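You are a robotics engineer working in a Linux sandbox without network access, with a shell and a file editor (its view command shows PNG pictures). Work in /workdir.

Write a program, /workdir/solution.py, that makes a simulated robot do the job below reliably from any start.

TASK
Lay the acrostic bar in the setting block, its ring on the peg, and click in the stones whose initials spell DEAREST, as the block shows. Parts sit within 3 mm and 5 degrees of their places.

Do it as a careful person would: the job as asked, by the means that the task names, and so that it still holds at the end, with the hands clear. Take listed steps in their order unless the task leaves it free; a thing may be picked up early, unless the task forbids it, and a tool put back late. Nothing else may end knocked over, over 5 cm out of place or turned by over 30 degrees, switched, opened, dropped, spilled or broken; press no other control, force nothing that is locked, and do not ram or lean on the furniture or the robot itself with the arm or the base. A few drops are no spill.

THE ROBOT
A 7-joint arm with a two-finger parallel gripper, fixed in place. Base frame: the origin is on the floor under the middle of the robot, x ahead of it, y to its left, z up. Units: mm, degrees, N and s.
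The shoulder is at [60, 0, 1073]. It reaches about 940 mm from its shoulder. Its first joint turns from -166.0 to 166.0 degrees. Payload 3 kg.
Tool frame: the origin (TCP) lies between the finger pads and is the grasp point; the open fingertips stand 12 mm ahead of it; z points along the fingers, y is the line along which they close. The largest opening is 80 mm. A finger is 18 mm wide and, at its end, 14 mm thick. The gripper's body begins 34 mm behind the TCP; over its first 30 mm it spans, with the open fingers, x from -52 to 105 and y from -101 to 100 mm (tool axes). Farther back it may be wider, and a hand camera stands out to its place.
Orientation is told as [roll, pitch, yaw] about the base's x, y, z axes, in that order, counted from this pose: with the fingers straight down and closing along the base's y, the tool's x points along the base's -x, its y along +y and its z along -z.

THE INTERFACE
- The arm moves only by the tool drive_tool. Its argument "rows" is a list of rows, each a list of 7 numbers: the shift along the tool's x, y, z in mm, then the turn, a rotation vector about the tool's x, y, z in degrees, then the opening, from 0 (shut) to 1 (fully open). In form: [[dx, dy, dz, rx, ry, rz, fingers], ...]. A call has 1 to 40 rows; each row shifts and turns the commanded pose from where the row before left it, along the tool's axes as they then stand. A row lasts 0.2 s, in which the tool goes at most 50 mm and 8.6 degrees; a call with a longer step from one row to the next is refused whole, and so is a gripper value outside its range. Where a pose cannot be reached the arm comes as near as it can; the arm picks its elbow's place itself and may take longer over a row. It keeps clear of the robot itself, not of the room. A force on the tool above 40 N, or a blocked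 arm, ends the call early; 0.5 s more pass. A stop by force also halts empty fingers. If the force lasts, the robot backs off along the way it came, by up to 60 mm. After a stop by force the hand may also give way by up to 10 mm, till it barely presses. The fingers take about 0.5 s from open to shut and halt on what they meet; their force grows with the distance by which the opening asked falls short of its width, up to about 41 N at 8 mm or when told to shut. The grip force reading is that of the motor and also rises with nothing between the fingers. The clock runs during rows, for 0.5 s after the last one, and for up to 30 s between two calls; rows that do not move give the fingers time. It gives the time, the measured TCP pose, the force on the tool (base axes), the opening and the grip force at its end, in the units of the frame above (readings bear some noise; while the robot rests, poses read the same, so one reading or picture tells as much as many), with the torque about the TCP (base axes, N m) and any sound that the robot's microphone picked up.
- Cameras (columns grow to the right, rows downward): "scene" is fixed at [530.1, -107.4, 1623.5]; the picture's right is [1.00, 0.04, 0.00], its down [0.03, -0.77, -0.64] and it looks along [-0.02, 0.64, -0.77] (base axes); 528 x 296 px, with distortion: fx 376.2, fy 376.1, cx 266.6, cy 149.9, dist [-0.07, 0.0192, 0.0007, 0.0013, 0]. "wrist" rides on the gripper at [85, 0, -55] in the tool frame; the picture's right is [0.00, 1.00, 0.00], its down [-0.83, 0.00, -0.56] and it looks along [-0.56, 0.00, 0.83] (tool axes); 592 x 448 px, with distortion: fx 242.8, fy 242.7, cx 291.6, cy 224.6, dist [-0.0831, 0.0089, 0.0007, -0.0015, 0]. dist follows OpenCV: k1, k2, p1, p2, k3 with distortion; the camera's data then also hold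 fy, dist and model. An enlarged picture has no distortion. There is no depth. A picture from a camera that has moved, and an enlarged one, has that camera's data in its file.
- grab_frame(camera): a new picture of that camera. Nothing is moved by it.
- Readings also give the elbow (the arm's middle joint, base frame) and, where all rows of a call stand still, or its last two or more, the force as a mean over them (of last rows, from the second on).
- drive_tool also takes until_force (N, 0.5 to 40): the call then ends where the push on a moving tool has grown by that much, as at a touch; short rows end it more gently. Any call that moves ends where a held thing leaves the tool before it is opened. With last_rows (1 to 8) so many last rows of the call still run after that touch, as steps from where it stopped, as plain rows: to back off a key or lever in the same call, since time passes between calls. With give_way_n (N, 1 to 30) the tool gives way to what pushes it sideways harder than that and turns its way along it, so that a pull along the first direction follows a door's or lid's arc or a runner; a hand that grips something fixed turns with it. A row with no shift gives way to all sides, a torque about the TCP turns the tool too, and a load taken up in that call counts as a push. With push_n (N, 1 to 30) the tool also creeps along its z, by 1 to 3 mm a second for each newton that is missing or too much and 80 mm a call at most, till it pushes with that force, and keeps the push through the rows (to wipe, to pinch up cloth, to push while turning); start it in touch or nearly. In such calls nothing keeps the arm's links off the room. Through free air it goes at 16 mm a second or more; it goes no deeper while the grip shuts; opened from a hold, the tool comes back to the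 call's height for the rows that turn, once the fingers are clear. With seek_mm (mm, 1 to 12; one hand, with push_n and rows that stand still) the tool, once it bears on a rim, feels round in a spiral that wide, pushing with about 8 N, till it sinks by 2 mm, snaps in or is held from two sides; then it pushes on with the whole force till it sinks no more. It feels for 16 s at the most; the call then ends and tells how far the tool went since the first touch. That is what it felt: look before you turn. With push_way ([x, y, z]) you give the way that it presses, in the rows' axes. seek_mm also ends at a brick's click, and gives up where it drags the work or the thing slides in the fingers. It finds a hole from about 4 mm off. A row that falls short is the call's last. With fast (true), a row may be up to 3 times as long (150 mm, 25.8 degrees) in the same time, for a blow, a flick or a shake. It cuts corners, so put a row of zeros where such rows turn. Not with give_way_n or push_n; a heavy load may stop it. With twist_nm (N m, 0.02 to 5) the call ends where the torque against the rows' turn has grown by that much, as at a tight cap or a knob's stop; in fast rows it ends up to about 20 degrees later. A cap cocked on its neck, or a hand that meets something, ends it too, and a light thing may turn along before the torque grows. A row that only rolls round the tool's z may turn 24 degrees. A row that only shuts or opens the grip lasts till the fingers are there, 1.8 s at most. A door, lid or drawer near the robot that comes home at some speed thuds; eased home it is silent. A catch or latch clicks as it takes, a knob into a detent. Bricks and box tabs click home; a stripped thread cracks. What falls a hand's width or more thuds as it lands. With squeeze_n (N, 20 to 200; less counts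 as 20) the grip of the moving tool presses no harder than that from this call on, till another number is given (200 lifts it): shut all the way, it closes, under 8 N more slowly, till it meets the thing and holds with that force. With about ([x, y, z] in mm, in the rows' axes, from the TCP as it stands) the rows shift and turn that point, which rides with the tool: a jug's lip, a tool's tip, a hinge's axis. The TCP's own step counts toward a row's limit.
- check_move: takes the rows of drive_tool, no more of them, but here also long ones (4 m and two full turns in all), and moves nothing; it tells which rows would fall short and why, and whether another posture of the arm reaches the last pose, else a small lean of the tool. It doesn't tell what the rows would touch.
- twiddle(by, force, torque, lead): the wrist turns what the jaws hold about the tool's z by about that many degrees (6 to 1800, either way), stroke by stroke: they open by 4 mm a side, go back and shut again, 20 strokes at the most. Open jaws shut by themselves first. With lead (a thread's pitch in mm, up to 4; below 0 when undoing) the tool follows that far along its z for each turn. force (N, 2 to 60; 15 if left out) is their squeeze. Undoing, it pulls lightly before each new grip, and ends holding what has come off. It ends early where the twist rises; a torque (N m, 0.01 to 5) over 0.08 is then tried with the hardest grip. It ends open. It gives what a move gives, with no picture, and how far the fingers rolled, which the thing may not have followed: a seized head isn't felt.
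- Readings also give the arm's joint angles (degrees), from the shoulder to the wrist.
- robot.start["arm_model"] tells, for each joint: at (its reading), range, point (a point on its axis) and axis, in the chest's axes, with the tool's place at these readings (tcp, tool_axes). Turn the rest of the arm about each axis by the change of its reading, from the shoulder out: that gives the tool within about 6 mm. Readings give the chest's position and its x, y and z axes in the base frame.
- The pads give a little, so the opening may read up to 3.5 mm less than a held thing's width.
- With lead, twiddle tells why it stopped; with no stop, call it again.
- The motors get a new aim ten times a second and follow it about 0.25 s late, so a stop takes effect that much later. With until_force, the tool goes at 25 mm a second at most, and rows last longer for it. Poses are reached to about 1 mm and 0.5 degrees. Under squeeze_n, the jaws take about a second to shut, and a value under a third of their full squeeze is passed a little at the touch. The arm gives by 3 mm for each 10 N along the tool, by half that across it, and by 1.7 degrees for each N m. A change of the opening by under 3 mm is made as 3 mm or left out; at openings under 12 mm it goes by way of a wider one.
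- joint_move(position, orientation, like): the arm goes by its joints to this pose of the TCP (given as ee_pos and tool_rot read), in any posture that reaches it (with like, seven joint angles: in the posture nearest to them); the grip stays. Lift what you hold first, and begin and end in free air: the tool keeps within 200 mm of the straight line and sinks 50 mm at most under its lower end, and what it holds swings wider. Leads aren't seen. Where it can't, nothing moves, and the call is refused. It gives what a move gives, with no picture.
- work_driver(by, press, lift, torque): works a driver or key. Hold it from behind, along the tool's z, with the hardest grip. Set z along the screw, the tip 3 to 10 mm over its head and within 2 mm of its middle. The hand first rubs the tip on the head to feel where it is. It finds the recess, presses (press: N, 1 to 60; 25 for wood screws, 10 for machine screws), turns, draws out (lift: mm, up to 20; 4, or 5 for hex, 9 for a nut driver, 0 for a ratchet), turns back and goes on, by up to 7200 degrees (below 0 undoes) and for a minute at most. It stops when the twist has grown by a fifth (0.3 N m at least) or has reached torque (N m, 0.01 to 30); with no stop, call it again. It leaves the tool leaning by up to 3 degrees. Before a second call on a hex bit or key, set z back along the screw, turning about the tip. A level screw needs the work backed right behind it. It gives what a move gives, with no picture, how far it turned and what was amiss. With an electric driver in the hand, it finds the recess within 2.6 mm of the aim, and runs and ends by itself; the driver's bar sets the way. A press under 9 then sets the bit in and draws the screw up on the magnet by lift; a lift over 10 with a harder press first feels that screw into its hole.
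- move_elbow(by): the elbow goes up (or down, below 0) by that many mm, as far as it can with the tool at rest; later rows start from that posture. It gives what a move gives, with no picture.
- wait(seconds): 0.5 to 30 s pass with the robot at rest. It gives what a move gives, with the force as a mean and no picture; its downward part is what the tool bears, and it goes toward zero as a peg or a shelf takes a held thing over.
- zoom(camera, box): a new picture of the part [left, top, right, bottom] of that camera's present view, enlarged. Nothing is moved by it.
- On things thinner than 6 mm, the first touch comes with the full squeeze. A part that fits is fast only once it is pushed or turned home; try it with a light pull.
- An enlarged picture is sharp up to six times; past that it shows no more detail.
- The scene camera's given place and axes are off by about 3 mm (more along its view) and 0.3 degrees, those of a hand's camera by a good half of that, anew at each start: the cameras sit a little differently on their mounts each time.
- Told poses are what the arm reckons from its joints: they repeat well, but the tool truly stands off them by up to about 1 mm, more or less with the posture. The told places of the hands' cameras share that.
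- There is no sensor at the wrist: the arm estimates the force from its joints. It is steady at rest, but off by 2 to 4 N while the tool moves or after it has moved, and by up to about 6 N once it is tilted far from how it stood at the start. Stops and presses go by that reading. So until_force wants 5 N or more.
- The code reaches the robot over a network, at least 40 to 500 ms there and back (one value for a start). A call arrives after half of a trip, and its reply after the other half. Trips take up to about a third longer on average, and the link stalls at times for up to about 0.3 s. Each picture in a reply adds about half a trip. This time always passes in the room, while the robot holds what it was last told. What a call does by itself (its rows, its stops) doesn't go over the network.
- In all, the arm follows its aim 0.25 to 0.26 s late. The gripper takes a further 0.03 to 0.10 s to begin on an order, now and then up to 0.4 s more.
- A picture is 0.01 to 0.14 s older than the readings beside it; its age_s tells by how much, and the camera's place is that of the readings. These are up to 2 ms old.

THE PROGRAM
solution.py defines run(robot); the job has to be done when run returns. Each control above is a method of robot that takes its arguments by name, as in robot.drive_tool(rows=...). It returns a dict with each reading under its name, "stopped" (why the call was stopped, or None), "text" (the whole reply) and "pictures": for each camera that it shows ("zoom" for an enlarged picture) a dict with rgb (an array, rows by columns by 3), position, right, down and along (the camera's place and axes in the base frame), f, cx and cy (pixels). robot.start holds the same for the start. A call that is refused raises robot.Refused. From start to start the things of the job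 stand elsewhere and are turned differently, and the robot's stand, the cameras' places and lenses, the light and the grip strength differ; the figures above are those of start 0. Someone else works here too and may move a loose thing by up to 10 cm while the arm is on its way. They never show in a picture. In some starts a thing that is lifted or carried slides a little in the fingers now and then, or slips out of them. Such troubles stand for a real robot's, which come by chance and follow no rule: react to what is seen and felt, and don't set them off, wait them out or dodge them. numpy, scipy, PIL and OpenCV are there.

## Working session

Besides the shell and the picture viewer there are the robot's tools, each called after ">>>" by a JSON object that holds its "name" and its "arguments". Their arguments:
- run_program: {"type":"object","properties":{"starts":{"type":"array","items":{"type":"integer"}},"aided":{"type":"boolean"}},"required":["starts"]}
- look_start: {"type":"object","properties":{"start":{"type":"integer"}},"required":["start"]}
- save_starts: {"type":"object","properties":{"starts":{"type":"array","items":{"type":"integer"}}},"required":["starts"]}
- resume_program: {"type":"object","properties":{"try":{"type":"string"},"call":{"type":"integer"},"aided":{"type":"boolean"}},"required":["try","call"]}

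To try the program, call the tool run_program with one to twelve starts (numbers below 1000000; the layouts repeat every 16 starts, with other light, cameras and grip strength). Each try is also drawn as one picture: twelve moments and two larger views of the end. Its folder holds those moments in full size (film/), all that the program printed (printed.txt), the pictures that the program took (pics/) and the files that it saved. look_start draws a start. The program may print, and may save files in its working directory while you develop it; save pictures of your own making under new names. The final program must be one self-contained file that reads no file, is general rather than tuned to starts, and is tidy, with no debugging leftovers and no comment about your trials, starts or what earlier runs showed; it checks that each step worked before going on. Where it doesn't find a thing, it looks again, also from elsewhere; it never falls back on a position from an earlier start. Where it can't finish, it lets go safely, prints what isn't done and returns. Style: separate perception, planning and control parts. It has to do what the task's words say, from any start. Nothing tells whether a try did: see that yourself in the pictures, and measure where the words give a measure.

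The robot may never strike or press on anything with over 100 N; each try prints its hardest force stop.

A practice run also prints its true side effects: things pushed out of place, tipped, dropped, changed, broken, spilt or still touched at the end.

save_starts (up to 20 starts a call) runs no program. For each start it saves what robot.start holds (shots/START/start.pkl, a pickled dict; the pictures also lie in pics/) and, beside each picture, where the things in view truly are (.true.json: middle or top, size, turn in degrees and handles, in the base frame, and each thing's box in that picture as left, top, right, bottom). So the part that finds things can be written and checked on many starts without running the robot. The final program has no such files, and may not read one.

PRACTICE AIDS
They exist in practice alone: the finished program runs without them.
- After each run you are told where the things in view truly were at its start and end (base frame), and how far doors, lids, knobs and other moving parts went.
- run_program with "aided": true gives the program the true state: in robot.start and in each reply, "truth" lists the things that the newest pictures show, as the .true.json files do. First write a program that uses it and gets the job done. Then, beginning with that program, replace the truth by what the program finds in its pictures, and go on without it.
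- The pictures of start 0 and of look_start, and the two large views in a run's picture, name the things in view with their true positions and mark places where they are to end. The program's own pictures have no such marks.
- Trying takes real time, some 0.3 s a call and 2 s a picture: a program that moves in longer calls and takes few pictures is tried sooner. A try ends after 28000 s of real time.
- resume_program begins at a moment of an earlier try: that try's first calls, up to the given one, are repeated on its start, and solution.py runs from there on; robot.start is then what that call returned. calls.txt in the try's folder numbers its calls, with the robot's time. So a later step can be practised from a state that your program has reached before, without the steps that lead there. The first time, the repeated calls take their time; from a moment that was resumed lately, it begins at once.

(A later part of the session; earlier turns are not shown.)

>>> {"name": "run_program", "arguments": {"starts": [232,233,234,235,236,237,238,239,240,241,242,243]}}

```text
start 232: the program ran to its end; ended at 357 s after 213 calls; force stops 1, the hardest at 40 N; side effects: none; picture: runs/020_start232/film.png
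truly, at the start (base frame, mm): acrostic bar middle [496.0, 579.0, 774.0], turned -46.0 degrees; sapphire stone middle [280.0, 711.0, 769.0], turned 139.0 degrees; emerald stone middle [267.0, 663.0, 769.0], turned -43.0 degrees; ruby stone middle [680.0, 448.0, 769.0], turned 95.0 degrees; topaz stone middle [609.0, 447.0, 769.0], turned -175.0 degrees; diamond stone middle [400.0, 739.0, 769.0], turned 127.0 degrees; emerald stone middle [424.0, 469.0, 769.0], turned -5.0 degrees; amethyst stone middle [340.0, 715.0, 769.0], turned -166.0 degrees; coral stone middle [502.0, 471.0, 774.0], turned -45.0 degrees; stone stand middle [448.0, 518.0, 765.0], turned -45.0 degrees
truly, at the end (base frame, mm): acrostic bar middle [554.0, 630.0, 781.0], turned -45.0 degrees; sapphire stone middle [593.0, 591.0, 788.0], turned 118.0 degrees; emerald stone middle [528.0, 656.0, 788.0], turned -89.0 degrees; ruby stone middle [560.0, 624.0, 788.0], turned 104.0 degrees; topaz stone middle [609.0, 575.0, 788.0], turned -170.0 degrees; diamond stone middle [511.0, 672.0, 788.0], turned 103.0 degrees; emerald stone middle [577.0, 607.0, 788.0], turned -4.0 degrees; amethyst stone middle [544.0, 640.0, 788.0], turned -179.0 degrees; coral stone middle [502.0, 471.0, 774.0], turned -45.0 degrees; stone stand middle [448.0, 518.0, 765.0], turned -45.0 degrees
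truly, parts that move: punch drawer slides from 0 (shut) to 135 (open) mm: 0 at the start, 0 to 0 on the way, 0 at the end; punch lever turns from -18 (shut) to 8 (open) degrees: -18 at the start, -18 to -18 on the way, -18 at the end; punch ram slides from -18 (shut) to 8 (open) mm: -17.6 at the start, -17.6 to -17.6 on the way, -17.6 at the end
The bar is laid and spells DEAREST.

start 233: the program ran to its end; ended at 364 s after 185 calls; force stops 0; side effects: none; picture: runs/020_start233/film.png
truly, at the start (base frame, mm): acrostic bar middle [550.0, 505.0, 774.0], turned -37.0 degrees; sapphire stone middle [461.0, 594.0, 769.0], turned 160.0 degrees; emerald stone middle [391.0, 651.0, 769.0], turned 57.0 degrees; ruby stone middle [569.0, 346.0, 769.0], turned -133.0 degrees; topaz stone middle [729.0, 437.0, 769.0], turned 81.0 degrees; diamond stone middle [761.0, 412.0, 769.0], turned 177.0 degrees; emerald stone middle [705.0, 285.0, 769.0], turned 149.0 degrees; amethyst stone middle [669.0, 369.0, 769.0], turned -120.0 degrees; coral stone middle [573.0, 400.0, 774.0], turned -45.0 degrees; stone stand middle [518.0, 448.0, 765.0], turned -45.0 degrees; jet stone middle [445.0, 528.0, 774.0], turned -45.0 degrees; bar rest middle [558.0, 500.0, 765.0], turned -37.0 degrees
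truly, at the end (base frame, mm): acrostic bar middle [624.0, 559.0, 781.0], turned -45.0 degrees; sapphire stone middle [664.0, 521.0, 788.0], turned 142.0 degrees; emerald stone middle [647.0, 537.0, 788.0], turned 40.0 degrees; ruby stone middle [631.0, 553.0, 788.0], turned 164.0 degrees; topaz stone middle [680.0, 504.0, 788.0], turned 83.0 degrees; diamond stone middle [582.0, 602.0, 788.0], turned 155.0 degrees; emerald stone middle [598.0, 585.0, 788.0], turned 175.0 degrees; amethyst stone middle [615.0, 569.0, 788.0], turned -115.0 degrees; coral stone middle [573.0, 400.0, 774.0], turned -45.0 degrees; stone stand middle [518.0, 448.0, 765.0], turned -45.0 degrees; jet stone middle [445.0, 528.0, 774.0], turned -45.0 degrees; bar rest middle [557.0, 500.0, 765.0], turned -37.0 degrees
truly, parts that move: punch drawer slides from 0 (shut) to 135 (open) mm: 0 at the start, 0 to 0 on the way, 0 at the end; punch lever turns from -18 (shut) to 8 (open) degrees: -18 at the start, -18 to -18 on the way, -18 at the end; punch ram slides from -18 (shut) to 8 (open) mm: -17.6 at the start, -17.6 to -17.6 on the way, -17.6 at the end
The bar is laid and spells DEAREST.

start 234: the program ran to its end; ended at 307 s after 182 calls; force stops 0; side effects: none; picture: runs/020_start234/film.png
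truly, at the start (base frame, mm): acrostic bar middle [525.0, 381.0, 774.0], turned -46.0 degrees; sapphire stone middle [673.0, 239.0, 769.0], turned 25.0 degrees; emerald stone middle [577.0, 235.0, 769.0], turned 154.0 degrees; ruby stone middle [391.0, 555.0, 769.0], turned 61.0 degrees; topaz stone middle [419.0, 615.0, 769.0], turned -144.0 degrees; diamond stone middle [390.0, 372.0, 769.0], turned -164.0 degrees; emerald stone middle [623.0, 263.0, 769.0], turned 23.0 degrees; amethyst stone middle [541.0, 218.0, 769.0], turned -140.0 degrees; coral stone middle [502.0, 330.0, 774.0], turned -45.0 degrees; stone stand middle [448.0, 377.0, 765.0], turned -45.0 degrees; bar rest middle [531.0, 374.0, 765.0], turned -46.0 degrees; jet stone middle [375.0, 457.0, 774.0], turned -45.0 degrees
truly, at the end (base frame, mm): acrostic bar middle [554.0, 489.0, 781.0], turned -45.0 degrees; sapphire stone middle [593.0, 450.0, 788.0], turned 34.0 degrees; emerald stone middle [528.0, 515.0, 788.0], turned 147.0 degrees; ruby stone middle [561.0, 482.0, 788.0], turned 34.0 degrees; topaz stone middle [610.0, 433.0, 788.0], turned -178.0 degrees; diamond stone middle [512.0, 531.0, 788.0], turned 153.0 degrees; emerald stone middle [577.0, 466.0, 788.0], turned 27.0 degrees; amethyst stone middle [545.0, 498.0, 788.0], turned -117.0 degrees; coral stone middle [502.0, 330.0, 774.0], turned -45.0 degrees; stone stand middle [448.0, 377.0, 765.0], turned -45.0 degrees; bar rest middle [531.0, 374.0, 765.0], turned -46.0 degrees; jet stone middle [375.0, 457.0, 774.0], turned -45.0 degrees
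truly, parts that move: punch drawer slides from 0 (shut) to 135 (open) mm: 0 at the start, 0 to 0 on the way, 0 at the end; punch lever turns from -18 (shut) to 8 (open) degrees: -18 at the start, -18 to -18 on the way, -18 at the end; punch ram slides from -18 (shut) to 8 (open) mm: -17.6 at the start, -17.6 to -17.6 on the way, -17.6 at the end
The bar is laid and spells DEAREST.

start 235: the program ran to its end; ended at 294 s after 180 calls; force stops 0; side effects: none; picture: runs/020_start235/film.png
truly, at the start (base frame, mm): acrostic bar middle [586.0, 467.0, 774.0], turned -51.0 degrees; sapphire stone middle [571.0, 354.0, 769.0], turned 98.0 degrees; emerald stone middle [740.0, 387.0, 769.0], turned 118.0 degrees; ruby stone middle [530.0, 592.0, 769.0], turned -53.0 degrees; topaz stone middle [567.0, 631.0, 769.0], turned -45.0 degrees; diamond stone middle [737.0, 272.0, 769.0], turned -133.0 degrees; emerald stone middle [470.0, 652.0, 769.0], turned -4.0 degrees; amethyst stone middle [501.0, 410.0, 769.0], turned -128.0 degrees
truly, at the end (base frame, mm): acrostic bar middle [661.0, 524.0, 781.0], turned -45.0 degrees; sapphire stone middle [700.0, 485.0, 788.0], turned 175.0 degrees; emerald stone middle [635.0, 550.0, 788.0], turned 131.0 degrees; ruby stone middle [667.0, 517.0, 788.0], turned -61.0 degrees; topaz stone middle [716.0, 468.0, 788.0], turned -73.0 degrees; diamond stone middle [618.0, 566.0, 788.0], turned -99.0 degrees; emerald stone middle [684.0, 501.0, 788.0], turned -179.0 degrees; amethyst stone middle [651.0, 533.0, 788.0], turned 174.0 degrees
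truly, parts that move: punch drawer slides from 0 (shut) to 135 (open) mm: 0 at the start, 0 to 0 on the way, 0 at the end; punch lever turns from -18 (shut) to 8 (open) degrees: -18 at the start, -18 to -18 on the way, -18 at the end; punch ram slides from -18 (shut) to 8 (open) mm: -17.6 at the start, -17.6 to -17.6 on the way, -17.6 at the end
Setback: stopped in row 10: the held thing left the tool; the commanded pose is now the measured one
The bar is laid and spells DEAREST.

start 236: the program ran to its end; ended at 313 s after 181 calls; force stops 0; side effects: none; picture: runs/020_start236/film.png
truly, at the start (base frame, mm): acrostic bar middle [753.0, -154.0, 774.0], turned -88.0 degrees; sapphire stone middle [739.0, 111.0, 769.0], turned 48.0 degrees; emerald stone middle [789.0, -296.0, 769.0], turned 41.0 degrees; ruby stone middle [626.0, -149.0, 769.0], turned -178.0 degrees; topaz stone middle [819.0, 64.0, 769.0], turned -156.0 degrees; diamond stone middle [726.0, -340.0, 769.0], turned -123.0 degrees; emerald stone middle [776.0, 11.0, 769.0], turned 168.0 degrees; amethyst stone middle [651.0, -273.0, 769.0], turned -16.0 degrees; coral stone middle [688.0, -222.0, 774.0], turned -90.0 degrees; stone stand middle [683.0, -150.0, 765.0], turned -90.0 degrees; jet stone middle [688.0, -42.0, 774.0], turned -90.0 degrees; bar rest middle [753.0, -163.0, 765.0], turned -88.0 degrees
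truly, at the end (base frame, mm): acrostic bar middle [838.0, -146.0, 781.0], turned -90.0 degrees; sapphire stone middle [838.0, -201.0, 788.0], turned 35.0 degrees; emerald stone middle [837.0, -109.0, 788.0], turned 45.0 degrees; ruby stone middle [838.0, -155.0, 788.0], turned -172.0 degrees; topaz stone middle [838.0, -224.0, 788.0], turned -154.0 degrees; diamond stone middle [837.0, -86.0, 788.0], turned -102.0 degrees; emerald stone middle [838.0, -178.0, 788.0], turned 169.0 degrees; amethyst stone middle [837.0, -132.0, 788.0], turned 96.0 degrees; coral stone middle [688.0, -222.0, 774.0], turned -90.0 degrees; stone stand middle [683.0, -150.0, 765.0], turned -90.0 degrees; jet stone middle [688.0, -42.0, 774.0], turned -90.0 degrees; bar rest middle [754.0, -163.0, 765.0], turned -88.0 degrees
truly, parts that move: punch drawer slides from 0 (shut) to 135 (open) mm: 0 at the start, 0 to 0 on the way, 0 at the end; punch lever turns from -18 (shut) to 8 (open) degrees: -18 at the start, -18 to -18 on the way, -18 at the end; punch ram slides from -18 (shut) to 8 (open) mm: -17.6 at the start, -17.6 to -17.6 on the way, -17.6 at the end
The bar is laid and spells DEAREST.

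start 237: the program ran to its end; ended at 281 s after 177 calls; force stops 0; side effects: none; picture: runs/020_start237/film.png
truly, at the start (base frame, mm): acrostic bar middle [418.0, 587.0, 774.0], turned -44.0 degrees; sapphire stone middle [354.0, 490.0, 769.0], turned 77.0 degrees; emerald stone middle [610.0, 398.0, 769.0], turned -44.0 degrees; ruby stone middle [423.0, 420.0, 769.0], turned -70.0 degrees; topaz stone middle [337.0, 712.0, 769.0], turned 107.0 degrees; diamond stone middle [262.0, 651.0, 769.0], turned 65.0 degrees; emerald stone middle [677.0, 429.0, 769.0], turned 78.0 degrees; amethyst stone middle [611.0, 458.0, 769.0], turned -147.0 degrees; jet stone middle [339.0, 563.0, 774.0], turned -45.0 degrees; stone stand middle [412.0, 483.0, 765.0], turned -45.0 degrees; coral stone middle [467.0, 436.0, 774.0], turned -45.0 degrees; bar rest middle [424.0, 581.0, 765.0], turned -44.0 degrees
truly, at the end (base frame, mm): acrostic bar middle [518.0, 595.0, 781.0], turned -45.0 degrees; sapphire stone middle [558.0, 556.0, 788.0], turned 8.0 degrees; emerald stone middle [541.0, 572.0, 788.0], turned -51.0 degrees; ruby stone middle [525.0, 588.0, 788.0], turned -136.0 degrees; topaz stone middle [574.0, 540.0, 788.0], turned 70.0 degrees; diamond stone middle [476.0, 637.0, 788.0], turned 43.0 degrees; emerald stone middle [492.0, 621.0, 788.0], turned 80.0 degrees; amethyst stone middle [509.0, 604.0, 788.0], turned -154.0 degrees; jet stone middle [339.0, 563.0, 774.0], turned -45.0 degrees; stone stand middle [412.0, 483.0, 765.0], turned -45.0 degrees; coral stone middle [467.0, 436.0, 774.0], turned -45.0 degrees; bar rest middle [424.0, 581.0, 765.0], turned -44.0 degrees
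truly, parts that move: punch drawer slides from 0 (shut) to 135 (open) mm: 0 at the start, 0 to 0 on the way, 0 at the end; punch lever turns from -18 (shut) to 8 (open) degrees: -18 at the start, -18 to -18 on the way, -18 at the end; punch ram slides from -18 (shut) to 8 (open) mm: -17.6 at the start, -17.6 to -17.6 on the way, -17.6 at the end
The bar is laid and spells DEAREST.

start 238: the program ran to its end; ended at 379 s after 208 calls; force stops 0; side effects: none; picture: runs/020_start238/film.png
truly, at the start (base frame, mm): acrostic bar middle [482.0, 505.0, 774.0], turned -46.0 degrees; sapphire stone middle [603.0, 285.0, 769.0], turned 142.0 degrees; emerald stone middle [402.0, 428.0, 769.0], turned 141.0 degrees; ruby stone middle [676.0, 393.0, 769.0], turned 62.0 degrees; topaz stone middle [708.0, 315.0, 769.0], turned 68.0 degrees; diamond stone middle [702.0, 421.0, 769.0], turned 60.0 degrees; emerald stone middle [377.0, 607.0, 769.0], turned 135.0 degrees; amethyst stone middle [641.0, 328.0, 769.0], turned 18.0 degrees
truly, at the end (base frame, mm): 
truly, parts that move: punch drawer slides from 0 (shut) to 135 (open) mm: 0 at the start, 0 to 0 on the way, 0 at the end
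Setback: the stone is not where it was
Setback: the stone cannot be gripped where it lies
Setback: the stone cannot be gripped where it lies
Setback: the stone cannot be gripped where it lies
Setback: the stone cannot be gripped where it lies
Setback: the stone cannot be gripped where it lies
Setback: the stone cannot be gripped where it lies
Setback: the stone cannot be gripped where it lies
Setback: the stone cannot be gripped where it lies
Setback: the stone cannot be gripped where it lies
Setback: the stone cannot be gripped where it lies
Setback: the stone cannot be gripped where it lies
Setback: the stone cannot be gripped where it lies
Setback: the stone cannot be gripped where it lies
Setback: the stone cannot be gripped where it lies
Setback: the stone cannot be gripped where it lies
Not done: the diamond in socket 1 has not clicked in.

start 239: the program ran to its end; ended at 590 s after 287 calls; force stops 0; side effects: stone coral tipped; stone coral was pushed out of place; stone jet was pushed out of place; picture: runs/020_start239/film.png
truly, at the start (base frame, mm): acrostic bar middle [497.0, 503.0, 774.0], turned -47.0 degrees; sapphire stone middle [562.0, 390.0, 768.0], turned -89.0 degrees; emerald stone middle [343.0, 637.0, 769.0], turned 171.0 degrees; ruby stone middle [367.0, 593.0, 769.0], turned -50.0 degrees; topaz stone middle [636.0, 401.0, 769.0], turned 66.0 degrees; diamond stone middle [286.0, 694.0, 769.0], turned -39.0 degrees; emerald stone middle [598.0, 313.0, 769.0], turned 159.0 degrees; amethyst stone middle [474.0, 352.0, 769.0], turned 45.0 degrees; coral stone middle [502.0, 400.0, 774.0], turned -45.0 degrees; stone stand middle [447.0, 448.0, 765.0], turned -45.0 degrees; jet stone middle [375.0, 528.0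, 774.0], turned -45.0 degrees; bar rest middle [503.0, 496.0, 765.0], turned -47.0 degrees; setting block middle [548.0, 548.0, 773.0], turned -45.0 degrees
truly, at the end (base frame, mm): acrostic bar middle [554.0, 559.0, 781.0], turned -45.0 degrees; sapphire stone middle [593.0, 520.0, 788.0], turned 108.0 degrees; emerald stone middle [576.0, 537.0, 788.0], turned 134.0 degrees; ruby stone middle [560.0, 553.0, 788.0], turned -78.0 degrees; topaz stone middle [609.0, 504.0, 788.0], turned 69.0 degrees; diamond stone middle [511.0, 602.0, 788.0], turned -67.0 degrees; emerald stone middle [528.0, 585.0, 788.0], turned 161.0 degrees; amethyst stone middle [544.0, 569.0, 788.0], turned 38.0 degrees; coral stone middle [481.0, 380.0, 778.0], turned 97.0 degrees; stone stand middle [439.0, 428.0, 765.0], turned -47.0 degrees; jet stone middle [373.0, 510.0, 777.0], turned -53.0 degrees; bar rest middle [503.0, 496.0, 765.0], turned -47.0 degrees; setting block middle [548.0, 548.0, 773.0], turned -45.0 degrees
truly, parts that move: punch drawer slides from 0 (shut) to 135 (open) mm: 0 at the start, 0 to 0 on the way, 0 at the end; punch lever turns from -18 (shut) to 8 (open) degrees: -18 at the start, -18 to -18 on the way, -18 at the end
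Setback: the fingers did not get the stone
Setback: the fingers did not get the stone
Setback: the fingers did not get the stone
Setback: the fingers did not get the stone
Setback: the fingers did not get the stone
Setback: the fingers did not get the stone
Setback: the fingers did not get the stone
The bar is laid and spells DEAREST.

start 240: the program ran to its end; ended at 356 s after 189 calls; force stops 0; side effects: none; picture: runs/020_start240/film.png
truly, at the start (base frame, mm): acrostic bar middle [558.0, 490.0, 774.0], turned -44.0 degrees; sapphire stone middle [367.0, 632.0, 769.0], turned 108.0 degrees; emerald stone middle [483.0, 613.0, 769.0], turned 119.0 degrees; ruby stone middle [695.0, 380.0, 769.0], turned 138.0 degrees; topaz stone middle [406.0, 702.0, 769.0], turned 84.0 degrees; diamond stone middle [720.0, 296.0, 769.0], turned 155.0 degrees; emerald stone middle [759.0, 426.0, 769.0], turned 170.0 degrees; amethyst stone middle [782.0, 345.0, 769.0], turned 49.0 degrees; jet stone middle [445.0, 528.0, 774.0], turned -45.0 degrees; stone stand middle [518.0, 448.0, 765.0], turned -45.0 degrees; coral stone middle [573.0, 400.0, 774.0], turned -45.0 degrees; bar rest middle [565.0, 483.0, 765.0], turned -44.0 degrees; setting block middle [619.0, 548.0, 773.0], turned -45.0 degrees
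truly, at the end (base frame, mm): acrostic bar middle [625.0, 559.0, 781.0], turned -45.0 degrees; sapphire stone middle [664.0, 520.0, 788.0], turned 90.0 degrees; emerald stone middle [648.0, 537.0, 788.0], turned 101.0 degrees; ruby stone middle [631.0, 553.0, 788.0], turned 149.0 degrees; topaz stone middle [680.0, 504.0, 788.0], turned 65.0 degrees; diamond stone middle [582.0, 602.0, 788.0], turned -162.0 degrees; emerald stone middle [599.0, 585.0, 788.0], turned 153.0 degrees; amethyst stone middle [615.0, 569.0, 788.0], turned 55.0 degrees; jet stone middle [445.0, 528.0, 774.0], turned -45.0 degrees; stone stand middle [518.0, 448.0, 765.0], turned -45.0 degrees; coral stone middle [573.0, 400.0, 774.0], turned -45.0 degrees; bar rest middle [565.0, 483.0, 765.0], turned -44.0 degrees; setting block middle [619.0, 548.0, 773.0], turned -45.0 degrees
truly, parts that move: punch drawer slides from 0 (shut) to 135 (open) mm: 0 at the start, 0 to 0 on the way, 0 at the end; punch lever turns from -18 (shut) to 8 (open) degrees: -18 at the start, -18 to -18 on the way, -18 at the end; punch ram slides from -18 (shut) to 8 (open) mm: -17.6 at the start, -17.6 to -17.6 on the way, -17.6 at the end
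The bar is laid and spells DEAREST.

start 241: the program ran to its end; ended at 386 s after 231 calls; force stops 0; side effects: none; picture: runs/020_start241/film.png
truly, at the start (base frame, mm): acrostic bar middle [555.0, 511.0, 774.0], turned -46.0 degrees; sapphire stone middle [471.0, 443.0, 769.0], turned 79.0 degrees; emerald stone middle [673.0, 413.0, 769.0], turned 2.0 degrees; ruby stone middle [485.0, 709.0, 769.0], turned -152.0 degrees; topaz stone middle [756.0, 421.0, 769.0], turned -109.0 degrees; diamond stone middle [678.0, 278.0, 769.0], turned -109.0 degrees; emerald stone middle [699.0, 336.0, 769.0], turned -106.0 degrees; amethyst stone middle [552.0, 347.0, 769.0], turned -12.0 degrees; jet stone middle [445.0, 528.0, 774.0], turned -45.0 degrees
truly, at the end (base frame, mm): acrostic bar middle [625.0, 560.0, 781.0], turned -45.0 degrees; sapphire stone middle [664.0, 521.0, 788.0], turned 13.0 degrees; emerald stone middle [648.0, 537.0, 788.0], turned 15.0 degrees; ruby stone middle [631.0, 553.0, 788.0], turned 145.0 degrees; topaz stone middle [680.0, 504.0, 788.0], turned -138.0 degrees; diamond stone middle [583.0, 602.0, 788.0], turned -66.0 degrees; emerald stone middle [599.0, 585.0, 788.0], turned -91.0 degrees; amethyst stone middle [615.0, 569.0, 788.0], turned -13.0 degrees; jet stone middle [445.0, 528.0, 774.0], turned -45.0 degrees
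truly, parts that move: punch drawer slides from 0 (shut) to 135 (open) mm: 0 at the start, 0 to 0 on the way, 0 at the end; punch lever turns from -18 (shut) to 8 (open) degrees: -18 at the start, -18 to -18 on the way, -18 at the end; punch ram slides from -18 (shut) to 8 (open) mm: -17.6 at the start, -17.6 to -17.6 on the way, -17.6 at the end
The bar is laid and spells DEAREST.

start 242: the program ran to its end; ended at 377 s after 213 calls; force stops 0; side effects: none; picture: runs/020_start242/film.png
truly, at the start (base frame, mm): acrostic bar middle [621.0, 433.0, 774.0], turned -51.0 degrees; sapphire stone middle [464.0, 605.0, 769.0], turned -29.0 degrees; emerald stone middle [521.0, 646.0, 769.0], turned -108.0 degrees; ruby stone middle [669.0, 238.0, 769.0], turned 141.0 degrees; topaz stone middle [494.0, 536.0, 769.0], turned -59.0 degrees; diamond stone middle [515.0, 599.0, 769.0], turned -70.0 degrees; emerald stone middle [762.0, 336.0, 769.0], turned -50.0 degrees; amethyst stone middle [723.0, 301.0, 769.0], turned -124.0 degrees; jet stone middle [481.0, 492.0, 774.0], turned -45.0 degrees
truly, at the end (base frame, mm): acrostic bar middle [660.0, 524.0, 781.0], turned -45.0 degrees; sapphire stone middle [699.0, 485.0, 788.0], turned -43.0 degrees; emerald stone middle [683.0, 501.0, 788.0], turned -125.0 degrees; ruby stone middle [667.0, 517.0, 788.0], turned 163.0 degrees; topaz stone middle [716.0, 469.0, 788.0], turned -87.0 degrees; diamond stone middle [618.0, 566.0, 788.0], turned -95.0 degrees; emerald stone middle [634.0, 550.0, 788.0], turned -37.0 degrees; amethyst stone middle [650.0, 534.0, 788.0], turned -101.0 degrees; jet stone middle [481.0, 492.0, 774.0], turned -45.0 degrees
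truly, parts that move: punch drawer slides from 0 (shut) to 135 (open) mm: 0 at the start, 0 to 0 on the way, 0 at the end; punch lever turns from -18 (shut) to 8 (open) degrees: -18 at the start, -18 to -18 on the way, -18 at the end; punch ram slides from -18 (shut) to 8 (open) mm: -17.6 at the start, -17.6 to -17.6 on the way, -17.6 at the end
Setback: the bar slipped out
The bar is laid and spells DEAREST.

start 243: the program ran to its end; ended at 416 s after 257 calls; force stops 1, the hardest at 40 N; side effects: none; picture: runs/020_start243/film.png
truly, at the start (base frame, mm): acrostic bar middle [631.0, 476.0, 774.0], turned -44.0 degrees; sapphire stone middle [451.0, 632.0, 769.0], turned 165.0 degrees; emerald stone middle [533.0, 634.0, 769.0], turned 24.0 degrees; ruby stone middle [543.0, 431.0, 769.0], turned -69.0 degrees; topaz stone middle [522.0, 582.0, 769.0], turned 177.0 degrees; diamond stone middle [419.0, 577.0, 769.0], turned -50.0 degrees; emerald stone middle [730.0, 402.0, 769.0], turned -170.0 degrees; amethyst stone middle [819.0, 329.0, 769.0], turned -169.0 degrees; stone stand middle [589.0, 448.0, 765.0], turned -45.0 degrees; coral stone middle [643.0, 400.0, 774.0], turned -45.0 degrees; jet stone middle [516.0, 528.0, 774.0], turned -45.0 degrees; bar rest middle [638.0, 469.0, 765.0], turned -44.0 degrees
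truly, at the end (base frame, mm): acrostic bar middle [695.0, 558.0, 781.0], turned -45.0 degrees; sapphire stone middle [734.0, 519.0, 788.0], turned 154.0 degrees; emerald stone middle [669.0, 584.0, 788.0], turned 23.0 degrees; ruby stone middle [702.0, 552.0, 788.0], turned -90.0 degrees; topaz stone middle [750.0, 503.0, 788.0], turned 164.0 degrees; diamond stone middle [653.0, 601.0, 788.0], turned -55.0 degrees; emerald stone middle [718.0, 535.0, 788.0], turned -89.0 degrees; amethyst stone middle [685.0, 568.0, 788.0], turned -166.0 degrees; stone stand middle [589.0, 448.0, 765.0], turned -45.0 degrees; coral stone middle [643.0, 400.0, 774.0], turned -45.0 degrees; jet stone middle [516.0, 528.0, 774.0], turned -45.0 degrees; bar rest middle [639.0, 471.0, 765.0], turned -45.0 degrees
truly, parts that move: punch drawer slides from 0 (shut) to 135 (open) mm: 0 at the start, 0 to 0 on the way, 0 at the end
Setback: the bar does not lie in its bed
Setback: stopped in row 10: the held thing left the tool; the commanded pose is now the measured one
The bar is laid and spells DEAREST.
```

```bash
cd /workdir/dev && grep -v '^ #' ../runs/020_start238/out.txt | cut -c1-260 | head -50; echo ------; grep -v '^ #' ../runs/020_start239/out.txt | cut -c1-260 | tail -n +38 | head -100
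```

```text
calib 7 [0.65, 0.77, 0.59] [535.42, 533.92, 779.36] -44.98 0.1
stand [-0.94, -122.71, -8.02] -0.04 0.95 0.52
survey [('emerald', [-163.0, -62.0]), ('emerald', [-19.0, -168.0]), (None, [-108.0, -120.0]), ('sapphire', [223.0, -129.0]), (None, [71.0, -120.0]), ('amethyst', [219.0, -72.0]), ('ruby', [199.0, -2.0]), (None, [195.0, 30.0]), (None, [277.0, -34.0])] [448.02, 
study bar [482.48, 504.99, 774.9] -45.73 0.35 0.76 None
bar hover [482.14, 505.67, 774.94] -46.15 0.36 0.65 36.0 [-15.0, 0.0, 7.4]
bar held [-14.47, 0.06, 7.81] [-14.24, 0.04, 7.71] [-0.15, 0.19, 0.06] 0.63
bar held [-14.63, 0.33, 7.66] [-14.47, 0.06, 7.81] [-0.0, 0.02, -0.01] 0.63
bar release [-45.27, -0.02, 0.01] 662.7 -0.22 [-0.19, -0.09, -0.22]
bed view 0.64 [-0.06, 0.1, 0.27]
check bar [[0.46, -0.33, -0.41], [0.46, 0.54, -0.61]] 0.13 0.79 None
=== slot 0
measure [701.97, 421.07, 770.54] 0.4 16.69 0.67 diamond None
grasp [190.0, 5.0, 0.0] 669.06 5 True 23.0
measure [691.63, 410.75, 769.7] 127.48 44.99 0.14705229 diamond None
SETBACK the stone is not where it was 
measure [688.18, 402.56, 769.33] 99.32 -151.11 0.12273271 jet None
measure [697.25, 398.78, 769.36] 81.64 -136.01 0.0823835 diamond None
measure [791.39, 426.38, 769.27] 179.75 1.99 0.64 None None
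measure [708.0, 315.4, 770.4] 0.13 85.81 0.71 topaz None
SETBACK the stone cannot be gripped where it lies 
measure [791.14, 425.72, 769.68] 174.05 -137.64 0.67 None None
SETBACK the stone cannot be gripped where it lies 
measure [502.25, 400.37, 775.45] 0.58 -45.53 0.65 coral None
measure [375.12, 527.74, 775.41] 0.81 -33.21 0.78 jet None
measure [790.78, 426.44, 769.55] 175.99 176.74 0.68 None None
SETBACK the stone cannot be gripped where it lies 
measure [791.32, 426.27, 769.27] 179.64 -13.18 0.66 None None
SETBACK the stone cannot be gripped where it lies 
measure [791.23, 426.13, 769.4] 179.29 -152.3 0.71 None None
SETBACK the stone cannot be gripped where it lies 
measure [790.94, 426.15, 769.53] 176.26 178.24 0.67 None None
SETBACK the stone cannot be gripped where it lies 
measure [791.39, 426.37, 769.26] 179.73 -3.63 0.64 None None
SETBACK the stone cannot be gripped where it lies 
measure [790.95, 425.47, 769.7] 174.03 -136.21 0.68 None None
SETBACK the stone cannot be gripped where it lies 
measure [790.75, 426.23, 769.52] 176.47 -176.04 0.68 None None
SETBACK the stone cannot be gripped where it lies 
measure [791.47, 426.3, 769.27] 179.74 -10.36 0.66 None None
SETBACK the stone cannot be gripped where it lies 
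measure [790.92, 425.57, 769.65] 174.48 -134.44 0.67 None None
SETBACK the stone cannot be gripped where it lies 
measure [790.92, 426.34, 769.54] 176.23 179.92 0.68 None None
SETBACK the stone cannot be gripped where it lies 
measure [791.7, 426.41, 769.26] 179.63 -8.66 0.65 None None
SETBACK the stone cannot be gripped where it lies 
measure [790.98, 425.59, 769.67] 174.25 -133.89 0.67 None None
SETBACK the stone cannot be gripped where it lies 
measure [790.72, 426.51, 769.54] 176.68 169.3 0.68 None None
SETBACK the stone cannot be gripped where it lies 
------
held [0.18, -0.05, 9.92] [0.23, 0.0, 9.8] 0.95 0.53
bar local [0.32, 0.05, -0.04] 0.45 [153.25, 5.0, 0.0] 658.57
entered [0.26, 0.36, 2.02]
set? [-0.2, 0.44, 1.1] 0.35 0.59 None
=== slot 3
measure [366.8, 592.19, 769.73] 0.24 -70.41 0.77 ruby None
grasp [180.0, 5.0, 0.0] 577.58 5 True 23.0
measure [366.34, 592.56, 769.84] 0.21 -44.04 0.75 ruby None
held [0.72, 0.32, 9.85] [0.23, 0.0, 9.8] 0.41 0.46
bar local [-0.07, -0.24, -0.01] 0.6 [153.25, 5.0, 0.0] 656.77
entered [0.9, -0.08, 1.59]
set? [-0.28, 0.14, 0.97] 0.4 0.6 None
=== slot 4
grasp [190.0, 5.0, 0.0] 605.35 5 True 23.0
measure [342.97, 636.93, 769.88] 0.41 -44.56 0.74 emerald None
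held [-0.02, 0.06, 9.58] [0.23, 0.0, 9.8] 0.67 0.52
bar local [0.13, -0.15, -0.02] 0.54 [153.25, 5.0, 0.0] 655.48
entered [0.73, 0.01, 2.51]
set? [-0.22, -0.32, 0.42] 0.39 0.6 None
=== slot 5
grasp [226.21, -10.0, 0.0] 593.83 33.43 False 23.0
measure [562.48, 390.27, 769.36] 131.75 46.51 0.7 sapphire None
place [572.41, 368.7, 777.26] [-44.05, 33.43, -0.0]
measure [570.19, 369.92, 768.35] 91.25 136.78 0.64 None None
measure [570.37, 370.27, 768.47] 91.26 135.58 0.67 None None
grasp [-44.42, -10.0, 0.0] 545.21 35.26 False 23.0
measure [570.2, 370.14, 768.23] 89.29 135.89 0.79 sapphire None
SETBACK the fingers did not get the stone 
measure [570.39, 370.03, 768.43] 90.62 135.78 0.68 None None
measure [570.48, 369.94, 768.4] 91.75 136.17 0.64 sapphire None
grasp [-43.83, -10.0, 0.0] 544.73 35.75 False 23.0
measure [570.62, 370.17, 768.31] 89.42 135.84 0.8 sapphire None
SETBACK the fingers did not get the stone 
measure [570.39, 369.99, 768.42] 91.76 136.15 0.62 sapphire None
grasp [-43.85, -10.0, 0.0] 544.71 35.76 False 23.0
measure [570.7, 369.93, 768.39] 89.28 135.86 0.8 sapphire None
SETBACK the fingers did not get the stone 
measure [570.28, 370.12, 768.42] 89.49 135.88 0.78 sapphire None
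grasp [-44.12, -10.0, 0.0] 544.87 33.49 False 23.0
measure [570.45, 370.23, 768.34] 89.3 135.81 0.8 sapphire None
SETBACK the fingers did not get the stone 
measure [570.17, 370.12, 768.44] 91.8 135.75 0.65 sapphire None
grasp [-44.25, -10.0, 0.0] 544.86 35.8 False 23.0
measure [570.42, 370.16, 768.26] 89.41 135.91 0.8 sapphire None
SETBACK the fingers did not get the stone 
measure [569.96, 370.12, 768.36] 91.51 136.9 0.63 None None
measure [570.16, 370.31, 768.49] 91.27 135.54 0.67 None None
grasp [-44.46, -10.0, 0.0] 545.11 35.27 False 23.0
measure [570.64, 369.98, 768.43] 89.28 135.89 0.8 sapphire None
SETBACK the fingers did not get the stone 
measure [570.34, 370.1, 768.44] 90.5 135.92 0.67 None None
measure [570.44, 370.08, 768.43] 91.13 136.03 0.64 sapphire None
grasp [-43.97, -10.0, 0.0] 544.87 35.13 False 23.0
measure [570.75, 370.08, 768.35] 89.35 135.83 0.79 sapphire None
SETBACK the fingers did not get the stone 
measure [570.32, 370.16, 768.38] 91.4 135.78 0.64 sapphire None
grasp [-44.22, -10.0, -0.0] 545.0 35.4 False 23.0
measure [570.45, 369.95, 768.34] 89.3 135.91 0.81 sapphire None
place [572.64, 368.49, 777.81] [-44.05, 35.4, -0.0]
measure [570.46, 370.26, 768.79] 40.65 135.66 0.73 sapphire None
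grasp [135.66, 25.65, 0.0] 544.67 -15 True 23.0
measure [570.36, 370.44, 768.89] 41.47 135.42 0.79 sapphire None
held [4.0, 0.08, 9.89] [3.9, 0.0, 10.26] -0.84 0.57
bar local [-0.0, 0.24, 0.04] 0.44 [141.25, -15.0, 0.0] 668.57
entered [0.24, -0.58, 2.11]
set? [-0.21, -0.64, 0.55] 0.66 0.62 None
=== slot 6
grasp [150.0, 5.0, 0.0] 612.05 5 True 23.0
measure [635.14, 400.58, 769.92] 0.25 93.46 0.74 topaz None
held [-0.13, 0.14, 9.44] [0.23, 0.0, 9.8] 0.33 0.54
bar local [-0.04, -0.18, -0.0] 0.4 [153.25, 5.0, 0.0] 654.45
entered [0.38, 0.71, 1.92]
set? [-0.08, -0.12, 0.39] 0.39 0.57 None
bed view 0.8 [-0.12, 0.31, 0.28]
check bar [[-0.12, -1.11, 0.08], [-0.12, 1.12, -1.94]] 0.75 0.74 None
```

View /workdir/runs/020_start238/film.png

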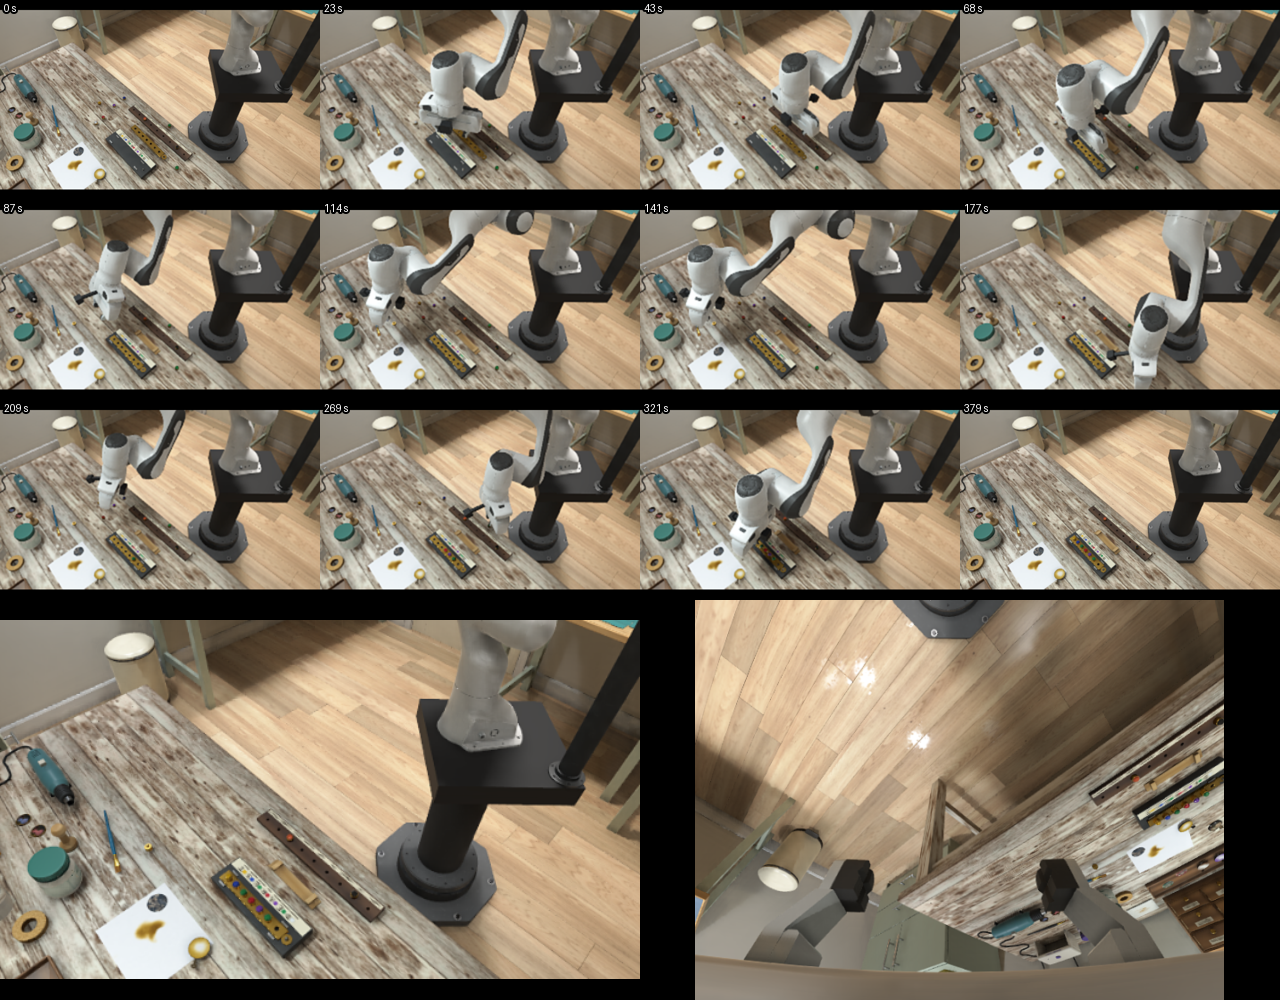

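View /workdir/runs/020_start239/film.png

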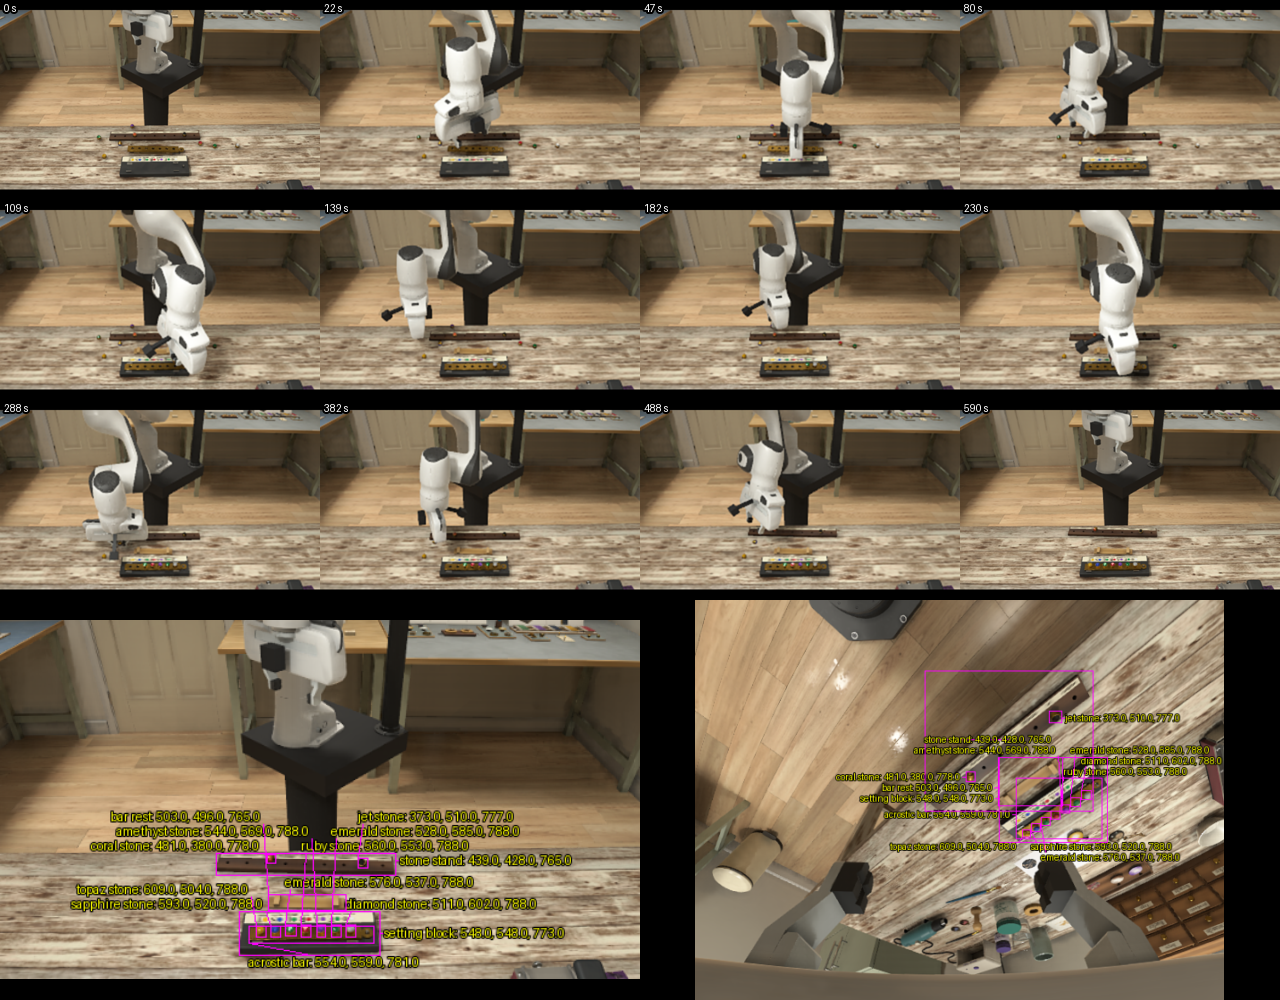

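```bash
cd /workdir/dev && head -3 ../runs/020_start239/out.txt | cut -c1-200; grep -n -v '^ #' ../runs/020_start239/out.txt | sed -n '1,4p' | cut -c1-600;  awk '/=== slot 5/{f=1} f' ../runs/020_start239/out.txt | cut -c1-260 | head -75
```

```text
 #1 grab_frame
 #2 grab_frame
 #3 zoom
18:calib 7 [0.71, -0.2, 0.19] [534.89, 533.36, 778.76] -44.84 0.16
31:stand [-217.91, -208.61, -8.0] -0.16 0.8 0.08
32:survey [('ruby', [-162.0, -79.0]), (None, [-288.0, -71.0]), ('emerald', [-209.0, -64.0]), (None, [-109.0, -120.0]), ('amethyst', [86.0, -173.0]), ('emerald', [201.0, -114.0]), (None, [71.0, -117.0]), (None, [121.0, -87.0]), (None, [165.0, -26.0])] None
35:study bar [497.44, 502.04, 773.75] -46.61 0.26 0.76 None
=== slot 5
grasp [226.21, -10.0, 0.0] 593.83 33.43 False 23.0
 #161 13  [565.0, 392.9, 816.7] [0.0, -9.6, -133.4] w 22.9 0.1 F [-0.1, 2.3, 0.2] t 283.0 
 #162 zoom
measure [562.48, 390.27, 769.36] 131.75 46.51 0.7 sapphire None
 #163 3 {'until_force': 8.0} [565.2, 393.2, 794.6] [0.0, -10.2, -134.1] w 22.9 0.1 F [0.0, 1.0, -0.3] t 285.2 
 #164 2 {'until_force': 8.0} [566.1, 393.9, 787.1] [0.0, -10.2, -134.1] w 22.9 0.1 F [0.1, 0.4, -1.1] t 286.3 
 #165 4 {'until_force': 8.0} [566.0, 393.2, 777.5] [0.0, -10.2, -133.6] w 22.9 0.1 F [-0.9, 0.1, 1.0] t 287.9 
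 #166 2  [565.9, 393.0, 777.5] [0.0, -9.7, -133.6] w 13.5 44.9 F [-0.2, 0.3, 0.0] t 289.2 
place [572.41, 368.7, 777.26] [-44.05, 33.43, -0.0]
 #167 40  [569.9, 374.3, 819.2] [-0.1, 24.0, 16.4] w 13.5 45.5 F [-0.8, -0.4, 0.2] t 298.1 
 #168 10  [571.7, 369.2, 819.0] [-0.2, 33.1, -43.8] w 13.5 45.1 F [1.2, 0.4, -0.5] t 301.0 
 #169 4 {'until_force': 8.0} [573.0, 368.5, 791.1] [-0.1, 33.6, -44.3] w 13.5 45.2 F [0.3, -0.3, -0.1] t 302.9 
 #170 2 {'until_force': 8.0} [572.8, 368.6, 785.0] [-0.2, 33.6, -44.3] w 13.5 45.0 F [-0.2, -0.2, 2.7] t 304.0 
 #171 4 {'until_force': 8.0} [572.7, 368.4, 785.0] [-0.2, 33.6, -44.3] w 13.5 45.0 F [0.3, 0.0, 1.7] t 305.4 ["stopped in row 3: the force on the tool changed by as much as was asked; the commanded pose now lies on the row's line, as far along as the tool got"
 #172 2  [572.2, 369.0, 785.2] [-0.2, 33.6, -44.3] w 23.4 0.0 F [1.3, 0.2, 0.6] t 306.7 
 #173 4  [572.3, 368.5, 808.4] [-0.1, 33.5, -44.3] w 23.4 0.2 F [-0.7, 1.0, -1.7] t 308.2 
 #174 37  [567.5, 370.7, 833.4] [-0.1, 12.3, 176.4] w 60.6 0.1 F [0.8, 2.3, -1.8] t 316.4 
 #175 zoom
measure [570.19, 369.92, 768.35] 91.25 136.78 0.64 None None
 #176 13  [571.5, 365.5, 833.1] [0.3, 5.0, 95.6] w 60.6 0.2 F [0.6, 2.0, -1.1] t 320.4 
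 #177 zoom
measure [570.37, 370.27, 768.47] 91.26 135.58 0.67 None None
grasp [-44.42, -10.0, 0.0] 545.21 35.26 False 23.0
 #178 23  [566.5, 373.6, 816.9] [0.0, -10.0, -44.2] w 23.4 0.0 F [0.9, 1.6, -1.7] t 327.4 
 #179 zoom
measure [570.2, 370.14, 768.23] 89.29 135.89 0.79 sapphire None
 #180 3 {'until_force': 8.0} [566.6, 373.5, 793.4] [0.0, -10.0, -44.3] w 23.4 0.1 F [1.8, 1.9, 0.1] t 329.7 
 #181 2 {'until_force': 8.0} [567.1, 373.1, 785.5] [0.0, -10.0, -44.4] w 23.4 0.0 F [1.6, 2.5, -0.2] t 330.8 
 #182 4 {'until_force': 8.0} [567.5, 373.5, 783.6] [0.0, -10.0, -44.8] w 23.4 0.1 F [0.3, 1.5, 1.1] t 332.4 ["stopped in row 4: the force on the tool changed by as much as was asked; the commanded pose now lies on the row's line, as far along as the tool got"]
SETBACK the fingers did not get the stone 
 #183 27  [571.1, 364.8, 829.8] [-0.2, 4.9, 96.4] w 60.3 0.1 F [0.8, 1.8, -1.3] t 338.5 
 #184 zoom
measure [570.39, 370.03, 768.43] 90.62 135.78 0.68 None None
 #185 20  [546.1, 353.5, 830.2] [0.2, 25.2, -144.2] w 60.3 0.1 F [0.8, 3.2, -1.6] t 343.9 
 #186 zoom
measure [570.48, 369.94, 768.4] 91.75 136.17 0.64 sapphire None
grasp [-43.83, -10.0, 0.0] 544.73 35.75 False 23.0
 #187 40  [565.7, 371.2, 816.2] [-0.2, -7.3, -25.8] w 23.4 0.0 F [-0.4, 1.3, -0.6] t 354.2 
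 #188 3  [566.7, 373.3, 815.2] [-0.2, -9.9, -43.8] w 23.4 0.1 F [0.6, 0.3, -0.3] t 355.6 
 #189 zoom
measure [570.62, 370.17, 768.31] 89.42 135.84 0.8 sapphire None
 #190 3 {'until_force': 8.0} [567.7, 373.0, 793.8] [-0.2, -9.9, -43.9] w 23.4 0.1 F [0.6, 1.5, -1.8] t 357.7 
 #191 2 {'until_force': 8.0} [567.2, 373.3, 786.1] [0.2, -9.9, -44.0] w 23.4 0.2 F [0.9, 0.6, 0.3] t 358.9 
 #192 4 {'until_force': 8.0} [567.1, 373.4, 783.7] [0.2, -9.9, -43.9] w 23.4 0.1 F [1.5, 0.6, 0.6] t 360.4 ["stopped in row 4: the force on the tool changed by as much as was asked; the commanded pose now lies on the row's line, as far along as the tool got"]
SETBACK the fingers did not get the stone 
 #193 40  [550.1, 355.9, 829.1] [0.2, 19.3, 173.8] w 60.3 0.1 F [1.6, 3.6, -0.5] t 369.2 
 #194 7  [546.4, 353.1, 829.9] [0.5, 25.0, -143.7] w 60.3 0.0 F [0.1, 2.3, -1.7] t 371.4 
 #195 zoom
measure [570.39, 369.99, 768.42] 91.76 136.15 0.62 sapphire None
grasp [-43.85, -10.0, 0.0] 544.71 35.76 False 23.0
 #196 40  [566.3, 370.9, 817.6] [0.0, -7.2, -26.0] w 23.4 0.0 F [0.7, 0.5, -1.2] t 381.8 
 #197 3  [567.6, 372.9, 815.8] [-0.1, -9.7, -44.2] w 23.4 0.3 F [1.0, 0.0, 0.2] t 383.1 
 #198 zoom
measure [570.7, 369.93, 768.39] 89.28 135.86 0.8 sapphire None
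 #199 3 {'until_force': 8.0} [567.5, 373.1, 793.8] [-0.1, -10.2, -43.5] w 23.4 0.0 F [1.1, -0.6, -0.8] t 385.3 
 #200 2 {'until_force': 8.0} [567.4, 373.5, 786.8] [-0.1, -9.7, -44.0] w 23.4 0.0 F [0.2, -0.4, 0.3] t 386.4 
 #201 5 {'until_force': 8.0} [567.7, 372.8, 783.5] [-0.2, -10.2, -44.0] w 23.4 0.2 F [1.4, 0.0, 0.5] t 388.2 ["stopped in row 5: the force on the tool changed by as much as was asked; the commanded pose now lies on the row's line, as far along as the tool got"
SETBACK the fingers did not get the stone 
 #202 14  [560.2, 368.8, 838.3] [0.2, 4.7, 6.0] w 60.3 0.1 F [0.8, 0.7, -0.8] t 391.8 
 #203 zoom
measure [570.28, 370.12, 768.42] 89.49 135.88 0.78 sapphire None
grasp [-44.12, -10.0, 0.0] 544.87 33.49 False 23.0
 #204 10  [567.1, 373.2, 816.4] [-0.1, -10.0, -44.0] w 23.4 0.0 F [0.4, 2.1, -2.3] t 396.1 
 #205 zoom
measure [570.45, 370.23, 768.34] 89.3 135.81 0.8 sapphire None
 #206 3 {'until_force': 8.0} [567.0, 373.5, 793.2] [-0.1, -10.0, -43.8] w 23.4 0.1 F [0.3, 1.2, 0.5] t 398.3 
 #207 2 {'until_force': 8.0} [567.2, 373.3, 787.0] [-0.1, -10.0, -44.3] w 23.4 0.0 F [0.2, 1.6, -0.3] t 399.5 
 #208 5 {'until_force': 8.0} [567.6, 373.3, 783.5] [-0.1, -10.0, -44.3] w 23.4 0.0 F [0.6, 1.7, 0.8] t 401.1 ["stopped in row 4: the force on the tool changed by as much as was asked; the commanded pose now lies on the row's line, as far along as the tool got"
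SETBACK the fingers did not get the stone 
 #209 40  [536.3, 366.5, 825.3] [-0.3, 28.7, 168.3] w 60.3 0.1 F [1.5, 3.2, -2.2] t 410.0 
 #210 3  [533.3, 365.9, 826.1] [-0.3, 32.2, -174.0] w 60.3 0.0 F [1.0, 3.3, -2.1] t 411.4 
 #211 zoom
measure [570.17, 370.12, 768.44] 91.8 135.75 0.65 sapphire None
grasp [-44.25, -10.0, 0.0] 544.86 35.8 False 23.0
```

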